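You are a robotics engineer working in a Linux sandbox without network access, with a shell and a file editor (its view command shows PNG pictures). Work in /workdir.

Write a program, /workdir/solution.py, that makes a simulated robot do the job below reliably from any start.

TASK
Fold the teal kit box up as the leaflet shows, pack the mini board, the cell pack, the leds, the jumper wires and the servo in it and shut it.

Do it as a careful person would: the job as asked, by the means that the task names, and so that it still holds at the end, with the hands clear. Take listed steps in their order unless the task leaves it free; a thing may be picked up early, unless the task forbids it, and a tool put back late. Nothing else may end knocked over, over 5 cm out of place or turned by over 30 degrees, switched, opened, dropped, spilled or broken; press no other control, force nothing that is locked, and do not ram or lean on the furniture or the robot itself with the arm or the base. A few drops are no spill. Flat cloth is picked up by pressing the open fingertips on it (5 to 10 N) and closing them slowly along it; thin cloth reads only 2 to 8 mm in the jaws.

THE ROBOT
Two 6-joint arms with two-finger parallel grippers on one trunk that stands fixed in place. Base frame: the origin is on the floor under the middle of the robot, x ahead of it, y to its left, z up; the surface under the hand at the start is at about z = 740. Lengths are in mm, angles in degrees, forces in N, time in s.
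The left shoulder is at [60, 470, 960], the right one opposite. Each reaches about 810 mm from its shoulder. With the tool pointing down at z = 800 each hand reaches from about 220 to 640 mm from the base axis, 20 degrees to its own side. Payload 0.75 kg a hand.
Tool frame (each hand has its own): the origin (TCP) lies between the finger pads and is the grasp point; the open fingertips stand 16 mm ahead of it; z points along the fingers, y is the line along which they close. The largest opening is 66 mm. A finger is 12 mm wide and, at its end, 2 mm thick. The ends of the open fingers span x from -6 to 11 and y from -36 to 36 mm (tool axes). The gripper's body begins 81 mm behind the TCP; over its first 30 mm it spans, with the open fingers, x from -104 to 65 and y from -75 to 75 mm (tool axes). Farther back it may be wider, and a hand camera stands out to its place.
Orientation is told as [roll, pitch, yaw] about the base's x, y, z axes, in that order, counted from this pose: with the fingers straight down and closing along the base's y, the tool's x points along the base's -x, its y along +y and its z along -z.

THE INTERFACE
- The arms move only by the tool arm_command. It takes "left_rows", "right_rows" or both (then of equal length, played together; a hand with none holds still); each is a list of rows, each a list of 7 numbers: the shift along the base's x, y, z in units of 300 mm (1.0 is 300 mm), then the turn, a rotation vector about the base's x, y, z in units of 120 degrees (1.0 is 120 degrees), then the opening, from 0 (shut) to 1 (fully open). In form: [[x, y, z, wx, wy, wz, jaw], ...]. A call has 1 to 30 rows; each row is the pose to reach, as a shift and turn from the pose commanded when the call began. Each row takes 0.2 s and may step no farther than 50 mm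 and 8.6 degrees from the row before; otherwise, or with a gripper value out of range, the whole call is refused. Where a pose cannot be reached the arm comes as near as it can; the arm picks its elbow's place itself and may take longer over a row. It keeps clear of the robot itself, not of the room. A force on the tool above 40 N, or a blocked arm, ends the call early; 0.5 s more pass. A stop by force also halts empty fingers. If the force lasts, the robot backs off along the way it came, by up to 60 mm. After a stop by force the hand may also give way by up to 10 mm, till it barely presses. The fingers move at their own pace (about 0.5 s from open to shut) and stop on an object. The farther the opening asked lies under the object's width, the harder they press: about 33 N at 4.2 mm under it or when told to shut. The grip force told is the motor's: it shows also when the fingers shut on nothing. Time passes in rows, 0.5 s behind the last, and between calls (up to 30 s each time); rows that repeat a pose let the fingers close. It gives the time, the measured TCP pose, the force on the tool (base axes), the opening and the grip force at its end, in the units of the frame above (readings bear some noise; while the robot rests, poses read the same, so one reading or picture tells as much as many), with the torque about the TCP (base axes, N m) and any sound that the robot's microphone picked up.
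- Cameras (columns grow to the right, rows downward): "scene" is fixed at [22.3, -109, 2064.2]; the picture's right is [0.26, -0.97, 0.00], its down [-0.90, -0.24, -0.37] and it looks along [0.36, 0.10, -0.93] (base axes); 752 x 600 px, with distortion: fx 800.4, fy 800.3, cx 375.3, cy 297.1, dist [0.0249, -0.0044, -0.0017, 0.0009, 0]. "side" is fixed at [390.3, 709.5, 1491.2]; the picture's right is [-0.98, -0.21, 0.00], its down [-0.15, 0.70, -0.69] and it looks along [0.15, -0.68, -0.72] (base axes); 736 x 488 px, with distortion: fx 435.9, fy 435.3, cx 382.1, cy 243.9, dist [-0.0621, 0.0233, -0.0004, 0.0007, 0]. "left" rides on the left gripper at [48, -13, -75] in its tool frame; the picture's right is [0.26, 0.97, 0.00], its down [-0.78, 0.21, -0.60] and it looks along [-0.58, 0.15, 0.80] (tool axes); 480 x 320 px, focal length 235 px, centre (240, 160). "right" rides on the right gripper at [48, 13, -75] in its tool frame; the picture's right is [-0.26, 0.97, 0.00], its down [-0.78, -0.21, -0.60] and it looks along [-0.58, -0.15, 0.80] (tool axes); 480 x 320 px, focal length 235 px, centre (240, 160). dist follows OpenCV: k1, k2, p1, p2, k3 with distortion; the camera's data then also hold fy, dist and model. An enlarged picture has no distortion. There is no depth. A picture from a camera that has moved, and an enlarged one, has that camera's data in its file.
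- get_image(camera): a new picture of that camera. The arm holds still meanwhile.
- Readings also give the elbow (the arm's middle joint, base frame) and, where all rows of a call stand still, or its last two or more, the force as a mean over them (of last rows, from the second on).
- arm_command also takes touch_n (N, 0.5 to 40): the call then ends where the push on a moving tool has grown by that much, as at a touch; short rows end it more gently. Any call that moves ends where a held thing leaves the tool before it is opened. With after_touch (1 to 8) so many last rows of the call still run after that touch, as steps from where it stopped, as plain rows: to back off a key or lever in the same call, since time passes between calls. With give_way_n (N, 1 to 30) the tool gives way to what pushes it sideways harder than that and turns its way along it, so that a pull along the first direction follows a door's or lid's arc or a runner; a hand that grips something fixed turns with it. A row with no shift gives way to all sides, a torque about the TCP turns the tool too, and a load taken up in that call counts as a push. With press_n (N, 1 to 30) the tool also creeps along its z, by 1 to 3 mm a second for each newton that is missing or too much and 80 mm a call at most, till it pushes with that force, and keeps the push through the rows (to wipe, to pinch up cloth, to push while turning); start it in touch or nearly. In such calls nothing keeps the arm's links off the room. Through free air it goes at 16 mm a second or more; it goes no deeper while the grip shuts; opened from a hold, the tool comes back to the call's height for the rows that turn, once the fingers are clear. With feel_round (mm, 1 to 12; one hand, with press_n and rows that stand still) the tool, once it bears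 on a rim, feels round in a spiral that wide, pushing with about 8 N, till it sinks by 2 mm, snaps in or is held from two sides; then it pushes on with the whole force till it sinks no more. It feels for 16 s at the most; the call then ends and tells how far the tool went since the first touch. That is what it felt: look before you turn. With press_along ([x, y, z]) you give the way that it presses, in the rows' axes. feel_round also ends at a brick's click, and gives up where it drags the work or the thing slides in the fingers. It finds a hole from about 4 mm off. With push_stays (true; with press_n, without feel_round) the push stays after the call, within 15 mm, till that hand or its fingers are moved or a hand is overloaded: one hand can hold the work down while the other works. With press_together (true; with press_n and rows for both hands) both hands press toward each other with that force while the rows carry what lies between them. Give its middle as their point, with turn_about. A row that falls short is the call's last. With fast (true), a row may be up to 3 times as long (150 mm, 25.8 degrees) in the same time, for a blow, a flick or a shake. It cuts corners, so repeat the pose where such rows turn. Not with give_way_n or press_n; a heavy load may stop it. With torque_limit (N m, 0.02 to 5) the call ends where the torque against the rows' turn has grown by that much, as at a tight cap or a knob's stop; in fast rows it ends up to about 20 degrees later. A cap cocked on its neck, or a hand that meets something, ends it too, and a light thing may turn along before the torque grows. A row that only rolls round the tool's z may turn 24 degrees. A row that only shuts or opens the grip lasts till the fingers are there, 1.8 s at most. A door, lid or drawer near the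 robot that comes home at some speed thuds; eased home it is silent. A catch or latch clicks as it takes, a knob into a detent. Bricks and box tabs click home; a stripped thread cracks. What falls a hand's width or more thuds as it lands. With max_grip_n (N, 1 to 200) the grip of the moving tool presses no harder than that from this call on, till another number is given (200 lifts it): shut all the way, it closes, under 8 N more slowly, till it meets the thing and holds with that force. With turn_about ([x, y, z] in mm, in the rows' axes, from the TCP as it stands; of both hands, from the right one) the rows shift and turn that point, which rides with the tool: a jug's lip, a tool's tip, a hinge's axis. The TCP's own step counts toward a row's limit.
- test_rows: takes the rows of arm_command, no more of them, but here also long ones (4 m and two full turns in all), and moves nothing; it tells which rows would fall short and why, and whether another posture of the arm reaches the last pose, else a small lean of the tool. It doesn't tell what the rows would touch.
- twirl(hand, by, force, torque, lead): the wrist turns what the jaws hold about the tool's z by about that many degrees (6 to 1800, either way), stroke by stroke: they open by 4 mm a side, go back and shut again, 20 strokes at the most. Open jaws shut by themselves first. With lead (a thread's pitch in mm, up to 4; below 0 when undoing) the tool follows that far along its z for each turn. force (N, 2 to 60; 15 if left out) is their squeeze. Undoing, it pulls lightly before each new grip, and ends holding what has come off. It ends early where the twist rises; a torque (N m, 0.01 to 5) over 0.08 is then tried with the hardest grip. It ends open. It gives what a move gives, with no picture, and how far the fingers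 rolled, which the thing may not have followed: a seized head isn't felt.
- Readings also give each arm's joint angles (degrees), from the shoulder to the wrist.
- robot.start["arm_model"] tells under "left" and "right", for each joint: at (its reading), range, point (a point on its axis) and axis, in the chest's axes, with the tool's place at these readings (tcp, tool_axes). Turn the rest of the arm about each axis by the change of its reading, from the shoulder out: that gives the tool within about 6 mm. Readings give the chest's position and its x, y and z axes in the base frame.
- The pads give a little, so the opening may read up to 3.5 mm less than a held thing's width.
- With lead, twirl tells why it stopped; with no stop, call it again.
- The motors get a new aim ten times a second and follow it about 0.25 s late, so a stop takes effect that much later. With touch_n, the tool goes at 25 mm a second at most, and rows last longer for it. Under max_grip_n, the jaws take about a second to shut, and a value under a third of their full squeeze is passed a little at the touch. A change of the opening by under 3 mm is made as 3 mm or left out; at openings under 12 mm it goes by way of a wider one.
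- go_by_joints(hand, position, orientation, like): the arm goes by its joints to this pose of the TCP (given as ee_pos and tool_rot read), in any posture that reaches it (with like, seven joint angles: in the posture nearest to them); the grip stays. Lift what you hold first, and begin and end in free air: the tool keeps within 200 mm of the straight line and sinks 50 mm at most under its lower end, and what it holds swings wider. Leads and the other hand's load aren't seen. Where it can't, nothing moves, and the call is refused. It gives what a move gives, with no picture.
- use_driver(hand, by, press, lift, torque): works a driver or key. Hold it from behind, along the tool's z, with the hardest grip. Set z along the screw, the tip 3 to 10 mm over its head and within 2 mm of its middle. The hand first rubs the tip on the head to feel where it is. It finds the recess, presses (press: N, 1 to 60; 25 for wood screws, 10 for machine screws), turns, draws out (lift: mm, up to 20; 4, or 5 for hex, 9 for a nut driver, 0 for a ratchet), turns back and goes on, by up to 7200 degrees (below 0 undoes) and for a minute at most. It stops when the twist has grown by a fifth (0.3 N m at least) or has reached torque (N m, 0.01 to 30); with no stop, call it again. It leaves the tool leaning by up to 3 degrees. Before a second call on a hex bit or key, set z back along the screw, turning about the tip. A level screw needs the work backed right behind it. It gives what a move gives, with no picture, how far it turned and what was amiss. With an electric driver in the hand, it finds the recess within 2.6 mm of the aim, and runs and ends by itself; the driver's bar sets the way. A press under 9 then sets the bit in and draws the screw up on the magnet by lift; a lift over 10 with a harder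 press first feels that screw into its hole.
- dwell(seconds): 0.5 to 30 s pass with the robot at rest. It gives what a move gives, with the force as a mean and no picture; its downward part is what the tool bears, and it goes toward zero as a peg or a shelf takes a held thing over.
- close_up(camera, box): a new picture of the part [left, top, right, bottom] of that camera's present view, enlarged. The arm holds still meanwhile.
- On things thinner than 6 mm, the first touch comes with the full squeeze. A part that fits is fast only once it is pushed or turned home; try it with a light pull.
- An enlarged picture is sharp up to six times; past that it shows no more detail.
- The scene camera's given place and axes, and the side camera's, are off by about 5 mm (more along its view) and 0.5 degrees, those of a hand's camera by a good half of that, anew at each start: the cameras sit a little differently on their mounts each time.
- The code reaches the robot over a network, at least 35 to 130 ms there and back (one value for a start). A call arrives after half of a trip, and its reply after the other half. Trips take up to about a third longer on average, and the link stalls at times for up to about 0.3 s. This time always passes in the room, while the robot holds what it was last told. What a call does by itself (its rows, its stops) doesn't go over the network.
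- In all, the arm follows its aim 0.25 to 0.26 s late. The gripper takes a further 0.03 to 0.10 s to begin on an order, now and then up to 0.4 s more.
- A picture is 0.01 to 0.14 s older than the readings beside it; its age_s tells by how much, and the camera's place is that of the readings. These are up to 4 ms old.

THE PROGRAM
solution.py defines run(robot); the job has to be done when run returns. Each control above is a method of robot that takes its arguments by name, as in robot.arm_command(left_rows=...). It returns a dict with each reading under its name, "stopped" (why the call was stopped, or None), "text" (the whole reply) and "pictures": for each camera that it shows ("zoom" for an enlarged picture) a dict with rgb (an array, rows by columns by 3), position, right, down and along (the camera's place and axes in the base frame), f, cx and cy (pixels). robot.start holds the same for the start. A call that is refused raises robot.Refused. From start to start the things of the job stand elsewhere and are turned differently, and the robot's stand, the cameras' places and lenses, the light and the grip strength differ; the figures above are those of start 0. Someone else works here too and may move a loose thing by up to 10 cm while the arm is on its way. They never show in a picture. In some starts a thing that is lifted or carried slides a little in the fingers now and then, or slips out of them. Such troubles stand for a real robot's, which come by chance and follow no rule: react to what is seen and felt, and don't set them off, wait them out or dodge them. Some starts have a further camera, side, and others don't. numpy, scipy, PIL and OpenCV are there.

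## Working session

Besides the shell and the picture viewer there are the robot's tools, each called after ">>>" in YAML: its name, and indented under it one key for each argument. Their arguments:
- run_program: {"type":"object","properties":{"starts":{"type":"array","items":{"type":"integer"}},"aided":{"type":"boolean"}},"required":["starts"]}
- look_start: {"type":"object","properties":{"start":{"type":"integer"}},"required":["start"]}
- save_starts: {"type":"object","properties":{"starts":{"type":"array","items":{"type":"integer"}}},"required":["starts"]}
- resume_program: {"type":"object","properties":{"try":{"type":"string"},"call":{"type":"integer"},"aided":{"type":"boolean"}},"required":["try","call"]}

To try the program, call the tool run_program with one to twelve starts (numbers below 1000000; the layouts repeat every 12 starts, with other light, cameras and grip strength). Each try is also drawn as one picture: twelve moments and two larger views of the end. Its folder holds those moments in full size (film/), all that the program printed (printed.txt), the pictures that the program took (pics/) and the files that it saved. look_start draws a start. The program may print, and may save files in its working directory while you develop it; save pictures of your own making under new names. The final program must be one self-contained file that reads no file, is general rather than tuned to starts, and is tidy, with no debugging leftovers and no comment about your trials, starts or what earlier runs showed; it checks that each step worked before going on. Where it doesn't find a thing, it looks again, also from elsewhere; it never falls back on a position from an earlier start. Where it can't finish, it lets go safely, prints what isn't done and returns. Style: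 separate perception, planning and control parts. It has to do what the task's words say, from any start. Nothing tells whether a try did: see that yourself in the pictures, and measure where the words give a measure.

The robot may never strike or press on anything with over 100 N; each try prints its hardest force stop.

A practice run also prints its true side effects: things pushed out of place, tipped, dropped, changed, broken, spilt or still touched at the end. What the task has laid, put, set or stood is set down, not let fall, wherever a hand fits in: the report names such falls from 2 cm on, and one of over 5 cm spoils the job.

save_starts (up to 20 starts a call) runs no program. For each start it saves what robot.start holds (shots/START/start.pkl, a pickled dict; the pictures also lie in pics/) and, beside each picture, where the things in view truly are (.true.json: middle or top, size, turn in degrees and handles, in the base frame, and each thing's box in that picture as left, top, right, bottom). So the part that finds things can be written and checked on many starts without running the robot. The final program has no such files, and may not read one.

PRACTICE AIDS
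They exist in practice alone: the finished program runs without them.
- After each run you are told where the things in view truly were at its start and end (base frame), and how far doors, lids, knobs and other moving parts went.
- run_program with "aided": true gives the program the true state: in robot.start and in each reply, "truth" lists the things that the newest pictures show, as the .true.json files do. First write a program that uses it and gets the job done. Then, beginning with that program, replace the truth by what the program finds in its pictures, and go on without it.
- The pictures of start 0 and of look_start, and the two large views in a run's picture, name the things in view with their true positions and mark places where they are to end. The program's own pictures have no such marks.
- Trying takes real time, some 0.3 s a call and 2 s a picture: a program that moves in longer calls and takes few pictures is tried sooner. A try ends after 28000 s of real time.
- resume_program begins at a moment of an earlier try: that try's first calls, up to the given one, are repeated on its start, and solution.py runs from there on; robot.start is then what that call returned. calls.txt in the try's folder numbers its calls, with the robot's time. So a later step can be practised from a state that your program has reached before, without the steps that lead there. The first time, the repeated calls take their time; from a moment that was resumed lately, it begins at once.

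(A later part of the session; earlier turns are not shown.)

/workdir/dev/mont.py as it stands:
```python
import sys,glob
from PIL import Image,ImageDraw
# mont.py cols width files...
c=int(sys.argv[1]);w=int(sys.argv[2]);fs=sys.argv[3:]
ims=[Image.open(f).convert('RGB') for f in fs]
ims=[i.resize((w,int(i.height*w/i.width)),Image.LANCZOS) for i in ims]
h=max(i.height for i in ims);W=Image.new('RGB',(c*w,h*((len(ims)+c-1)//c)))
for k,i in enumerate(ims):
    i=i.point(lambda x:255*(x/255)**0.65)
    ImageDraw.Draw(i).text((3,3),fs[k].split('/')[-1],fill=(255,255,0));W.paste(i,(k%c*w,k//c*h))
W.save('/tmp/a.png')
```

```bash
cd /workdir && cat src/0_head.txt src/h_job.py src/g_pack.py
```

```text
"""Folds the teal kit box, packs the five packets into it and shuts it.

The box is tracked as a model of hinged panels that is fitted to the scene camera's pictures. Each arm is first
calibrated on the flat blank. Then, in the leaflet's order, one hand holds the box down while the other folds: side
walls, ears, front wall with its tabs, the lid's wings and tuck, back wall. The right hand packs, and both shut the
lid. The box is looked at after every step, and a step that has not worked is done again.

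Parts: geometry and models, perception, planning, control, the hands' skills, and the job's sequence.
Lengths are in mm, angles in degrees and forces in N.
"""

# ======================================================================== the job

# Hand poses over the blank for calibrating an arm: u, v, height, the fingers' slant along u and v, their roll.
CALIBRATION_POSES = [(-40, 90, 130, 0, 0.2, -60), (-60, 60, 110, 0.3, 0.6, -80), (40, 60, 120, 0.5, 0.3, -50),
                     (60, 20, 110, 0.1, 0.9, -20), (-20, 40, 140, -0.3, 0.8, 0), (-80, 0, 120, -0.2, 0.3, 20),
                     (0, 20, 130, 0.4, 0.5, 50), (60, 40, 110, 0.6, 0.6, 80), (-60, -20, 110, 0.2, 1, 30),
                     (0, 0, 100, 0, 0.6, -30)]
MOST_TRIES = 6
EARS = {f"{SIDE[s]} {END[f]} ear": (s, f) for f in (1, -1) for s in SIDE}
WALL_DOUBTS = [{f"{side} wall": angles(72, 96)} for side in SIDE.values()]
FRONT_DOUBTS = [{"front wall": angles(0, 90, 15), "wall top": (50, 90), "inner wall": (0, 30, 60, 90)},
                {"front wall": angles(0, 93, 3)}]
LID_DOUBTS = [{"back wall": angles(0, 90, 6), "lid": (0, 15, 30, 45, 60, 75, 91)},
              {"back wall": angles(0, 91)}, {"lid": angles(-3, 93)}]
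TUCK_DOUBT = {"tuck": angles(0, 90)}


class Step:
    """A piece of work: what it is called, how it is done, and the folds that it may change."""

    def __init__(self, name, action, doubts=()):
        self.name, self.action, self.doubts = name, action, doubts


class Job:
    """Decides from what is seen which step comes next, and repeats those that did not work."""

    def __init__(self, robot):
        self.rig = Rig(robot)
        self.eyes = Eyes(self.rig)
        self.folder, self.packer = Folder(self.rig, self.eyes), Packer(self.rig, self.eyes)
        self.tries, self.passed = collections.Counter(), set()
        self.table, self.stations = None, {}
        self.to_do = [("folding the tray", self.next_for_tray), ("folding the lid", self.next_for_lid),
                      ("packing", self.next_for_packing), ("shutting the lid", self.next_for_shutting)]

    @property
    def box(self):
        return self.eyes.box

    def prepare(self):
        """Find the things, and learn from pictures of the blank where the hands truly are."""
        self.rig.park(*HANDS)
        self.eyes.find_blank()
        for hand in HANDS:
            if not any(self.calibrate(hand) for _ in range(3)):
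                raise Trouble(f"the {hand} hand's camera does not find the blank")
        self.eyes.survey()
        offset = np.mean([arm.model.errors[6:8] for arm in self.rig.arms.values()], 0)
        self.table = self.eyes.table
        self.stations = plan_stations(self.table, self.box, offset)

    def calibrate(self, hand):
        arm, box, side, shots = self.rig.arms[hand], self.box, 1 if hand == "left" else -1, []
        for u, v, z, slant_u, slant_v, roll in CALIBRATION_POSES:
            R = tool_axes([slant_u, -side * slant_v, -1], about_z(side * (roll - 55)) @ Y)
            tips = (box.at(u, v * side, z) + np.array([-0.5, 0.7 * side, 0]) * back for back in range(0, 200, 15))
            tip = next((p for p in tips if can_work_at(arm, p, R, 15)), None)
            if tip is not None:
                with contextlib.suppress(Trouble):      # a picture from short of the pose serves as well
                    self.rig.move(speed=200, spin=40, **{hand: Aim(tip, R, OPENING)})
                shots.append((*self.rig.hand_view(hand), box))
        self.rig.park(hand)
        if not self.eyes.look().is_near(box, 1.5, 0.5):
            return False
        agreeing, miss = calibrate_arm(arm.model, shots)
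        if agreeing < 300 or miss > 0.8:
            arm.model.errors[:] = 0
            return False
        arm.adopt()
        try:
            touch = self.folder.touch(hand)
        except Trouble:
            touch = None
        self.rig.park(hand)
        if touch:
            calibrate_arm(arm.model, shots, [touch])
            arm.adopt()
        self.eyes.look()
        return bool(touch)

    def work(self):
        while self.to_do:
            step = self.to_do[0][1]()
            if step:
                self.take(step)
            else:
                self.to_do.pop(0)

    def take(self, step):
        if self.tries[step.name] >= MOST_TRIES:
            raise Trouble(f"could not {step.name}")
        try:
            step.action()
        except Trouble as trouble:
            print(f"{step.name}: {trouble}")
            self.let_go()
        self.tries[step.name] += 1
        self.clear_view()
        self.eyes.look(*step.doubts)

    def clear_view(self):
        """Park both hands; one that finds the other in its way gets a second turn."""
        for hand in HANDS * 2:
            with contextlib.suppress(Trouble):
                self.rig.park(hand)

    def let_go(self):
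        """Loosen any grip and draw back the hands that are at work, the one that holds the box down last."""
        for arm in sorted(self.rig.arms.values(), key=lambda arm: -arm.tip[2]):
            with contextlib.suppress(Trouble):
                arm.adopt()
                if 3 < arm.width < OPENING - 3:
                    self.rig.move(hold=2, **{arm.name: Aim(jaw=min(OPENING, arm.width + 16), force=0)})
                if arm.tip[2] < TABLE + 200:
                    self.rig.back_off(arm.name, 70)

    def at_station(self, station, step):
        """The step, or first what brings the box to the station for it and makes room there."""
        goal, eyes, moving = self.stations[station], self.eyes, f"move the box for the {station}"
        slack = 0.5 if self.tries[step.name] >= 2 and self.tries[moving] < 4 else 1
        there = self.box.is_near(goal, 14 * slack, 3.5 * slack)
        there = there and (has_foothold(self.table, self.box, station) or self.tries[moving] > 2)
        eyes.survey()
        if not there:
            self.packer.search()
        path = [self.box] if there else plan_drag(eyes.table, self.box, goal)
        zone = work_zone(self.box, path, self.stations, station)
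        for name, packet in sorted(eyes.packets.items(), key=lambda item: item[1].origin[0]):
            in_the_way = Plan.read(zone, packet.footprint(-8 if there else 0)).any()
            if in_the_way and not is_stowed(self.box, packet, -10) and self.tries[f"put the {name} aside"] < 5:
                return Step(f"put the {name} aside", lambda: self.packer.put_aside(name, zone))
        move = self.folder.tow if self.front_stands() else self.folder.drag
        return step if there else Step(moving, lambda: move(path))

    def stands(self, panel, least):
        """Whether a panel is folded far enough. One that has passed before may since have been pushed back a little."""
        if self.box[panel] < (min(least, 68) if panel in self.passed else least):
            return False
        self.passed.add(panel)
        return True

    def front_stands(self):
        """Whether the front wall is upright, which it stays only while the inner wall is hooked over the ears."""
        return self.box["front wall"] > 80

    def next_for_tray(self):
        box, folder, tries = self.box, self.folder, self.tries
        if self.front_stands():
            folder.expect({"wall top": 90, "inner wall": 90})
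            n = tries["seat the tabs"]
            step = Step("seat the tabs", lambda: folder.fold_front(n + 1), FRONT_DOUBTS + WALL_DOUBTS)
            return None if self.rig.clicks >= 2 or n >= 2 else self.at_station("front", step)
        for s, side in SIDE.items():
            wall = f"{side} wall"
            ears = [ear for ear in EARS if ear.startswith(side)]
            n = tries[f"fold the {wall}"]
            if not self.stands(wall, 85.5 - n):
                doubts = [{wall: angles(0, 99)}, *({ear: angles(-60, 15, 3)} for ear in ears)]
                return self.at_station(wall, Step(f"fold the {wall}", lambda: folder.fold_wall(s, n), doubts))
        for ear, (s, f) in EARS.items():
            if box[ear] < 78 and (f > 0 or box["front wall"] < 20):
                doubts = WALL_DOUBTS + [{ear: angles(-60, 111)}]
                return self.at_station("front", Step(f"fold the {ear}", lambda: folder.fold_ear(s, f), doubts))
        n = tries["square the walls"]
        leaning = [s for s, side in SIDE.items() if box[f"{side} wall"] < 86 - n]
        if leaning:
            step = Step("square the walls", lambda: folder.square_walls(leaning, n), WALL_DOUBTS)
            return self.at_station("front", step)
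        if box["front wall"] < 20 and not self.stands("wall top", 35):
            n = tries["crease the wall's top"]
            return self.at_station("front", Step("crease the wall's top", lambda: folder.crease_wall_top(n),
                                                 [{"wall top": angles(0, 75), "inner wall": (0,)}]))
        n = tries["fold the front wall"]
        step = Step("fold the front wall", lambda: folder.fold_front(n), FRONT_DOUBTS + WALL_DOUBTS)
        return self.at_station("front", step)

    def next_for_lid(self):
        box, folder, tries = self.box, self.folder, self.tries
        if box["back wall"] > 15:
            return None
        for s, side in SIDE.items():
            wing = f"{side} wing"
            n = tries[f"fold the {wing}"]
            if not self.stands(wing, 89.3 - 0.8 * n):      # one that leans outward lands on the side wall
                step = Step(f"fold the {wing}", lambda: folder.fold_wing(s, n), [{wing: angles(0, 105)}])
                return self.at_station(wing if wing in LID_STATIONS else "lid", step)
        if box["tuck"] < 38:
            n = tries["crease the tuck"]
            return self.at_station("lid", Step("crease the tuck", lambda: folder.crease_tuck(n), [TUCK_DOUBT]))
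        return self.at_station("lid", Step("fold the back wall", folder.fold_back_wall, LID_DOUBTS))

    def next_for_packing(self):
        eyes, shoulder = self.eyes, self.rig.right.model.chain.shoulder
        eyes.survey()
        self.packer.search()
        effort = {name: np.linalg.norm(packet.origin - shoulder) + 100 * self.tries[f"pack the {name}"]
                  for name, packet in eyes.packets.items() if not is_stowed(self.box, packet)}
        if effort:
            name = min(effort, key=effort.get)
            n = self.tries[f"pack the {name}"]
            step = Step(f"pack the {name}", lambda: self.packer.stow(name, n))
            return step if self.box.is_near(self.stations["lid"], 25, 10) else self.at_station("lid", step)
        for name in PACKETS:
            if name not in eyes.packets:
                return Step(f"find the {name}", lambda: None)
        return None

    def next_for_shutting(self):
        if self.box["back wall"] > 82 and self.box["lid"] > 82:
            return None
        step = Step("shut the lid", self.folder.shut_lid, LID_DOUBTS + [TUCK_DOUBT])
        return step if self.box.is_near(self.stations["lid"], 25, 10) else self.at_station("lid", step)


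def run(robot):
    job = Job(robot)
    try:
        job.prepare()
        job.work()
        print("The kit box is folded, packed and shut.")
    except Exception as trouble:
        job.let_go()
        job.clear_view()
        print(f"Stopped: {trouble}. Not done: {', '.join(name for name, _ in job.to_do)}.")

# ======================================================================== packing

class Packer:
    """The right hand's work with the packets."""

    def __init__(self, rig, eyes):
        self.rig, self.eyes, self.arm = rig, eyes, rig.right

    def heights(self, without, box=None):
        others = [p for name, p in self.eyes.packets.items() if name != without]
        return height_map(self.eyes.table, box or self.eyes.box, others)

    def level(self, packet):
        """The height of what the packet lies on."""
        return CARD * Plan.read(Plan.covered([self.eyes.box.hulls()["floor"]]), packet.origin)

    def stow(self, name, attempt):
        """Put a packet into the box; one that is out of easy reach is brought nearer first."""
        heights, packet = self.heights(name), self.eyes.packets[name]
        places = slots(self.eyes.box, packet, heights)
        handy = any(-grasp.R[2, 2] > cos(10) for grasp in grasps(self.arm, packet, heights, self.level(packet)))
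        if not self.transfer(name, places if handy or attempt > 1 else places[:12], heights):
            self.put_aside(name, Plan.distance(Plan.covered(self.eyes.box.hulls().values())) < 45)

    def put_aside(self, name, zone):
        """Take a packet to a free place on the table, outside a zone."""
        heights, packet = self.heights(name), self.eyes.packets[name]
        if not self.transfer(name, free_spots(self.arm, packet, self.eyes.table, heights, zone), heights):
            self.slide(packet, heights)

    def hover(self, tip, R):
        height = max(tip[2] - TABLE, 55) if np.linalg.norm((tip - self.arm.tip)[:2]) < 60 else 110
        self.rig.travel("right", tip, R, OPENING, height, self.arm.model.joints(tip, R)[0])

    def sight(self, packet):
        """The packet as it lies now."""
        seen = self.eyes.packet_near(packet)
        if not seen:
            self.eyes.packed.pop(packet.name, None)
            raise Trouble(f"the {packet.name} is no longer where it was")
        return seen.put(Frame(*seen.origin[:2], packet.yaw + wrap(seen.yaw - packet.yaw, 180)))

    def transfer(self, name, goals, heights):
        """Pick a packet up and set it down at one of the goals; False if there is no way to do so."""
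        eyes, packet = self.eyes, self.eyes.packets[name]
        for _ in range(4):
            plan = plan_transfer(self.arm, packet, self.level(packet), goals, heights)
            if not plan:
                return False
            take, put, goal, above = plan
            self.hover(above, take.R)
            seen = self.sight(packet)
            if seen.is_near(packet, 10, 8) and (seen.size == packet.size).all():
                break
            packet = seen
        else:
            raise Trouble(f"the {name} does not stay in one place")
        eyes.packed.pop(name, None)
        take.tip, take.R = seen.at(packet.local(take.tip)), seen.R @ packet.R.T @ take.R
        self.carry(name, take, put, heights, self.level(goal) > 0)
        if self.level(goal):
            eyes.packed[name] = [(packet.put(goal), eyes.box)]
            self.hover(viewing_place(self.arm, put.tip, put.R, 75), put.R)
            eyes.packet_near(packet.put(goal))
        return True

    def holds(self, grasp):
        return grasp.width - 6 < self.arm.width < grasp.width + 4

    def check_hold(self, name, grasp):
        if not self.holds(grasp):
            raise Trouble(f"the {name} is not in the fingers")

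    def carry(self, name, take, put, heights, into_box):
        """Grip, carry and set down. In trouble, a packet that is still held goes back to where it was."""
        rig = self.rig
        rig.move(speed=80, right=Aim(take.tip - 30 * take.R[:, 2], take.R, take.jaw))
        rig.move(speed=40, right=Aim(take.tip))
        rig.move(right=Aim(take.tip + np.clip(take.tip - self.arm.tip, -3, 3)))
        rig.move(hold=3, right=Aim(jaw=0))
        try:
            self.check_hold(name, take)
            rig.move(speed=110, right=carrying_path(take, put, heights))
            self.check_hold(name, take)
            if into_box:
                self.eyes.see_unmoved(5, 3)
        except Trouble:
            if self.holds(take):
                rig.move(speed=80, right=carrying_path(self.arm.aim, take, heights))
                self.set_down(name, take)
            raise
        self.set_down(name, put)

    def set_down(self, name, grasp):
        rig = self.rig
        self.check_hold(name, grasp)
        rig.move(speed=70, hold=1, right=Aim(grasp.tip + 12 * Z))
        self.check_hold(name, grasp)
        aside = np.clip(grasp.tip - self.arm.tip, -3, 3) * [0.6, 0.6, 0]
        rig.move(speed=30, hold=1, right=Aim(grasp.tip + aside))
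        rig.move(hold=2, right=Aim(jaw=grasp.jaw))
        rig.move(speed=80, right=Aim(grasp.tip - 62 * grasp.R[:, 2]))

    def search(self):
        """Look over the table with the hand's camera for packets that the scene camera does not show."""
        for x, y in ((380, -140), (520, -100), (560, -260), (480, -400), (340, -380), (420, -260)):
            if len(self.eyes.packets) == len(PACKETS):
                break
            R = tool_axes([0.45, 0.3, -1], [-0.55, 0.83, 0])
            with contextlib.suppress(Trouble):      # a picture from short of the pose serves as well
                self.rig.travel("right", self.arm.nearest(np.array([x, y, TABLE + 170]), R), R, OPENING, 170)
            self.eyes.packets = find_packets(self.rig.hand_view("right")[0]) | self.eyes.packets

    def slide(self, packet, heights):
        """Move a packet that cannot be gripped where it lies, with a fingertip on its top."""
        top, step, R, above = plan_slide(self.arm, packet, self.level(packet), self.eyes.table, heights)
        self.hover(above, R)
        seen = self.sight(packet)
        if not seen.is_near(packet, 10, 181):
            raise Trouble(f"the {packet.name} lies elsewhere than it seemed")
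        self.eyes.packed.pop(packet.name, None)
        top = top + seen.origin - packet.origin
        self.rig.move(hold=3, right=Aim(jaw=0))
        self.rig.move(right=Aim(top - 25 * R[:, 2]))
        self.rig.move(speed=30, right=[Aim(top + 5 * Z), Aim(top), Aim(force=-4 * Z),
                                       Aim(top + step, force=unit(step) * 2 - 4 * Z)])
        self.rig.back_off("right", 50)
```

```bash
cd /workdir && python3 dev/mont.py 3 600 runs/079_start372/pics/461_zoom.png runs/079_start372/pics/477_zoom.png runs/079_start372/pics/504_zoom.png; ls runs/079_start372/pics | tail -40
```

```text
597_zoom.json
597_zoom.png
604_right.json
604_right.png
607_zoom.json
607_zoom.png
608_scene.json
608_scene.png
609_zoom.json
609_zoom.png
611_right.json
611_right.png
617_zoom.json
617_zoom.png
624_right.json
624_right.png
627_zoom.json
627_zoom.png
628_scene.json
628_scene.png
629_zoom.json
629_zoom.png
631_right.json
631_right.png
637_zoom.json
637_zoom.png
644_right.json
644_right.png
647_zoom.json
647_zoom.png
648_scene.json
648_scene.png
649_zoom.json
649_zoom.png
651_zoom.json
651_zoom.png
654_zoom.json
654_zoom.png
677_zoom.json
677_zoom.pngTraceback (most recent call last):
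  File "/workdir/dev/mont.py", line 5, in <module>
    ims=[Image.open(f).convert('RGB') for f in fs]
         ~~~~~~~~~~^^^
    fp = builtins.open(filename, "rb")
FileNotFoundError: [Errno 2] No such file or directory: 'runs/079_start372/pics/461_zoom.png'
```

```bash
cd /workdir && ls runs/079_start372/pics | grep zoom.png | tr '\n' ' '; grep -n "back wall" -A6 runs/079_start372/log.txt | cut -c1-260 | head -80
```

```text
004_zoom.png 031_zoom.png 034_zoom.png 041_zoom.png 068_zoom.png 071_zoom.png 078_zoom.png 080_zoom.png 082_zoom.png 099_zoom.png 101_zoom.png 118_zoom.png 120_zoom.png 122_zoom.png 127_zoom.png 130_zoom.png 133_zoom.png 135_zoom.png 142_zoom.png 144_zoom.png 146_zoom.png 150_zoom.png 165_zoom.png 180_zoom.png 182_zoom.png 184_zoom.png 188_zoom.png 192_zoom.png 196_zoom.png 198_zoom.png 205_zoom.png 207_zoom.png 210_zoom.png 213_zoom.png 229_zoom.png 245_zoom.png 247_zoom.png 249_zoom.png 252_zoom.png 265_zoom.png 267_zoom.png 269_zoom.png 272_zoom.png 284_zoom.png 286_zoom.png 288_zoom.png 291_zoom.png 303_zoom.png 305_zoom.png 307_zoom.png 310_zoom.png 322_zoom.png 324_zoom.png 326_zoom.png 329_zoom.png 344_zoom.png 346_zoom.png 348_zoom.png 351_zoom.png 365_zoom.png 367_zoom.png 369_zoom.png 372_zoom.png 402_zoom.png 404_zoom.png 406_zoom.png 413_zoom.png 415_zoom.png 417_zoom.png 420_zoom.png 441_zoom.png 443_zoom.png 446_zoom.png 449_zoom.png 467_zoom.png 469_zoom.png 471_zoom.png 474_zoom.png 488_zoom.png 490_zoom.png 492_zoom.png 495_zoom.png 504_zoom.png 506_zoom.png 508_zoom.png 511_zoom.png 520_zoom.png 522_zoom.png 524_zoom.png 531_zoom.png 533_zoom.png 535_zoom.png 538_zoom.png 547_zoom.png 549_zoom.png 557_zoom.png 567_zoom.png 569_zoom.png 577_zoom.png 587_zoom.png 589_zoom.png 597_zoom.png 607_zoom.png 609_zoom.png 617_zoom.png 627_zoom.png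 629_zoom.png 637_zoom.png 647_zoom.png 649_zoom.png 651_zoom.png 654_zoom.png 677_zoom.png 367:== 447 fold the back wall (sim 688 real 391)
368-  448 press:24 R -4,0,108 e -4,0,-2 F -5,-4,0 | 
369-  449 look [ 387.7 -136.2] 0.4 q0.89 err [ 3.  -0.1  0.5] 
370-  450 press:28 R -4,1,15 e -4,1,-1 F 1,0,2 | 
371-  451 press:29 R -3,2,5 e -3,2,2 F -5,-5,28 | box(402,-129,0 y0 t0) 
372-  452 look [ 388.8 -134.7] 0.5 q0.85 err [ 3.1 -0.6  0.6] 
373-  453 fold_back_wall:376 L -2,338,74 e -2,2,-3 F -3,2,4 | 
--
378:== 463 fold the back wall (sim 723 real 412)
379-  464 press:24 R -2,1,107 e -2,1,-3 F -4,-4,1 | 
380-  465 look [ 389.3 -134.3] 0.1 q0.77 err [ 2.5 -0.2  0.2] LID=30(12)
381-  466 press:28 R -3,-0,14 e -3,-0,-2 F 1,1,2 | 
382-  467 press:29 R -2,1,5 e -2,1,1 F -3,-4,30 | box(404,-127,0 y0 t0) 
383-  468 look [ 390.6 -132.2] 0.2 q0.75 err [ 2.8 -0.1  0.3] LID=29(12)
384-  469 fold_back_wall:376 L -3,336,74 e -3,-0,-3 F -3,2,3 | 
--
398:== 490 fold the back wall (sim 772 real 447)
399-  491 press:24 R -0,2,107 e -0,2,-3 F -4,-3,1 | 
400-  492 look [ 389.6 -139.2] -0.4 q0.78 err [ 3.8 -0.1  0.7] BW=6(-0) LID=29(3) TK=45(49)
401-  493 press:28 R -1,1,15 e -1,1,-1 F 1,1,2 | 
402-  494 press:29 R -1,2,5 e -1,2,1 F -1,-2,30 | box(404,-132,0 y-1 t0) 
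403-  495 look [ 390.7 -137.6] -0.4 q0.78 err [ 3.  -0.5  0.8] BW=6(-0) LID=28(3) TK=45(49)
404-  496 fold_back_wall:376 L -3,337,74 e -3,0,-3 F -3,1,2 | 
```

```bash
cd /workdir && sed -n 345,425p runs/079_start372/log.txt | cut -c1-280; grep -n "" runs/079_start372/calls.txt | sed -n 440,470p | cut -c1-150
```

```text
  419 fold_over:171 L 72,248,82 e -0,2,-3 F 1,-0,-4 | 
  420 clear_view:107 L 73,246,165 e 1,0,-5 F 0,-1,-3 | 
  422 clear_view:107 R -43,209,5 e 1,1,1 F -3,-4,4 | 
  423 clear_view:107 R -45,209,166 e -1,0,-4 F -1,-0,-3 | nbe=87 
425 look [ 387.1 -137.3] 0.4 q0.89 err [ 2.4 -0.1  0.5] fwg=91
== 427 crease the tuck (sim 652 real 366)
  428 press:24 R 1,214,88 e 1,-1,-2 F -6,-7,0 | 
  429 look [ 387.3 -137.3] 0.4 q0.90 err [ 2.5 -0.2  0.6] 
  430 press:28 R 0,216,16 e 0,1,1 F -4,-6,3 | 
  431 press:29 R 0,217,4 e 0,2,1 F -4,-6,25 | 
  432 look [ 387.6 -136.6] 0.4 q0.86 err [ 2.8 -0.5  0.5] 
  433 lift_edge:113 L -1,317,16 e -1,1,-1 F 0,-1,2 | 
  434 lift_edge:114 L -2,317,8 e -2,1,2 F -5,4,17 | 
  435 lift_edge:120 L 1,313,8 e 1,3,2 F -8,11,15 | 
  436 lift_edge:122 L 1,310,8 e -0,-2,-0 F -4,12,4 R 0,217,4 e 1,3,1 F 1,-6,25 | 
  437 lift_edge:127 L 1,292,48 e -0,-1,2 F -2,11,5 | TK=52 
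  438 lift_edge:130 L -0,316,39 e -0,1,-1 F 5,-4,-3 R 1,216,4 e 2,2,1 F -2,-4,21 | TK=23 
  439 crease_tuck:365 L 1,361,59 e 1,1,-1 F 4,-2,-3 | TK=46 
  440 crease_tuck:366 R 1,175,57 e 1,-1,-4 F 6,6,-3 | 
  441 clear_view:107 L 1,361,169 e 1,1,-1 F -0,-1,-4 | 
  443 clear_view:107 R 2,175,165 e 2,-1,-5 F 1,-0,-3 | 
445 look [ 387.6 -136.4] 0.4 q0.90 err [ 2.9 -0.2  0.5] TK=46
== 447 fold the back wall (sim 688 real 391)
  448 press:24 R -4,0,108 e -4,0,-2 F -5,-4,0 | 
  449 look [ 387.7 -136.2] 0.4 q0.89 err [ 3.  -0.1  0.5] 
  450 press:28 R -4,1,15 e -4,1,-1 F 1,0,2 | 
  451 press:29 R -3,2,5 e -3,2,2 F -5,-5,28 | box(402,-129,0 y0 t0) 
  452 look [ 388.8 -134.7] 0.5 q0.85 err [ 3.1 -0.6  0.6] 
  453 fold_back_wall:376 L -2,338,74 e -2,2,-3 F -3,2,4 | 
  456 fold_back_wall:382 L -0,317,169 e -0,2,-2 F 4,-2,-2 | LID=12 TK=48 
  458 clear_view:107 R -4,2,5 e -0,0,0 F 0,1,0 | 
  459 clear_view:107 R -4,2,167 e -1,1,-3 F 0,1,-3 | 
461 look [ 389.3 -134.3] 0.1 q0.79 err [ 2.5 -0.2  0.2] BW=2(-0) LID=30(12)
== 463 fold the back wall (sim 723 real 412)
  464 press:24 R -2,1,107 e -2,1,-3 F -4,-4,1 | 
  465 look [ 389.3 -134.3] 0.1 q0.77 err [ 2.5 -0.2  0.2] LID=30(12)
  466 press:28 R -3,-0,14 e -3,-0,-2 F 1,1,2 | 
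  467 press:29 R -2,1,5 e -2,1,1 F -3,-4,30 | box(404,-127,0 y0 t0) 
  468 look [ 390.6 -132.2] 0.2 q0.75 err [ 2.8 -0.1  0.3] LID=29(12)
  469 fold_back_wall:376 L -3,336,74 e -3,-0,-3 F -3,2,3 | 
  472 fold_back_wall:382 L 0,315,170 e 0,0,-1 F 5,-2,-4 | LID=3 
  474 clear_view:107 R -3,-1,5 e -0,1,0 F -4,-4,7 | box(406,-127,0 y-1 t0) 
  475 clear_view:107 R -3,-1,166 e -0,0,-4 F 1,-0,-4 | 
477 look [ 392.4 -132.6] -0.6 q0.80 err [ 3.7 -0.5  0.5] BW=6(-0) LID=29(3) TK=45(49)
== 479 move the box for the lid (sim 758 real 438)
  480 tow:94 R -7,-79,91 e -2,-1,-2 F -1,-2,1 | 
  481 look [ 392.3 -132.6] -0.6 q0.80 err [ 3.5 -0.5  0.5] BW=6(-0) LID=29(3) TK=45(49)
  482 tow:97 R -2,-79,44 e -2,-1,0 F -1,0,11 w8.5 | box(405,-130,0 y-1 t0) IW=92 
  483 tow:98 R -5,-83,45 e 0,1,1 F 5,4,1 w8.5 | box(402,-134,0 y-1 t0) 
  484 tow:100 R 0,-80,44 e 0,-2,0 F 2,2,-2 | 
  485 tow:101 R -4,-81,93 e 1,-1,-1 F -0,0,-3 | 
  486 clear_view:107 R -4,-81,167 e 1,-0,-3 F 1,-0,-2 | 
  488 look [ 389.2 -139.3] -0.5 q0.82 err [ 3.4 -0.2  0.6] BW=6(-0) LID=29(3) TK=45(49)
== 490 fold the back wall (sim 772 real 447)
  491 press:24 R -0,2,107 e -0,2,-3 F -4,-3,1 | 
  492 look [ 389.6 -139.2] -0.4 q0.78 err [ 3.8 -0.1  0.7] BW=6(-0) LID=29(3) TK=45(49)
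  493 press:28 R -1,1,15 e -1,1,-1 F 1,1,2 | 
  494 press:29 R -1,2,5 e -1,2,1 F -1,-2,30 | box(404,-132,0 y-1 t0) 
  495 look [ 390.7 -137.6] -0.4 q0.78 err [ 3.  -0.5  0.8] BW=6(-0) LID=28(3) TK=45(49)
  496 fold_back_wall:376 L -3,337,74 e -3,0,-3 F -3,1,2 | 
  499 fold_back_wall:382 L -1,317,170 e -1,3,-2 F 5,-2,-2 | TK=50 
  501 clear_view:107 R -2,0,5 e -0,-0,0 F -3,-4,9 | 
  502 clear_view:107 R -4,1,167 e -1,0,-3 F 0,-0,-3 | 
504 look [ 391.3 -137.6] -0.5 q0.85 err [ 3.6 -0.5  0.6] BW=21(-0) LID=16(2) TK=45(50)
== 506 pack the mini board (sim 808 real 472)
  507 hover:34 R -45,-143,98 e -5,0,-5 F -1,-1,1 | 
  hand sees mini board [-0.3  2. ] -1 [72. 44. 17.]
  509 carry:78 R -27,-142,33 e -1,0,-2 F -3,-2,2 | 
  510 carry:79 R -29,-143,3 e -2,-1,-2 F 1,1,2 | 
  511 carry:80 R -26,-142,5 e -1,-1,-2 F -3,-2,0 | 
  512 carry:81 R -26,-142,5 e -2,-1,-2 F -1,-2,0 w42.9 | 
  513 carry:84 R -40,31,80 e -2,-2,-2 F -4,-5,1 w42.9 | BW=33 
  514 look [ 391.1 -137.7] -0.5 q0.81 err [ 3.4 -0.6  0.6] BW=20(33) LID=16(2) TK=45(50)
  515 set_down:98 R -41,32,17 e -3,-1,-3 F -0,0,2 w42.9 | 
  516 set_down:101 R -39,35,8 e -3,2,0 F -5,-6,4 w42.9 | 
  517 set_down:102 R -38,35,6 e -2,1,-2 F -5,-4,1 | 
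  518 set_down:103 R -39,33,66 e -1,0,-4 F -0,-0,-3 | 
  519 hover:34 R -40,32,79 e -2,-1,-4 F 0,0,-4 | 
  520 hover:34 R -40,46,81 e -2,-1,-2 F -4,-6,0 | 
  hand sees mini board [-1.2 -0.3] -1 [72. 44. 17.]
  522 clear_view:107 R -39,46,165 e -1,-1,-5 F 0,1,-3 | LID=-0 
440:440 680.1 s arm_command
441:441 681.8 s arm_command
442:442 683.7 s go_by_joints
443:443 685.3 s arm_command
444:444 687.8 s go_by_joints
445:445 687.9 s close_up
446:446 688.3 s get_image
447:447 688.9 s close_up
448:448 692.5 s arm_command
449:449 692.7 s close_up
450:450 694.3 s arm_command
451:451 696.3 s arm_command
452:452 696.4 s close_up
453:453 699.9 s arm_command
454:454 706.5 s arm_command
455:455 713.2 s arm_command
456:456 714.6 s arm_command
457:457 716.9 s go_by_joints
458:458 718.4 s arm_command
459:459 720.4 s arm_command
460:460 722.9 s go_by_joints
461:461 723.0 s close_up
462:462 723.9 s get_image
463:463 724.4 s close_up
464:464 728.0 s arm_command
465:465 728.1 s close_up
466:466 729.7 s arm_command
467:467 731.7 s arm_command
468:468 731.9 s close_up
469:469 735.2 s arm_command
470:470 741.9 s arm_command
```

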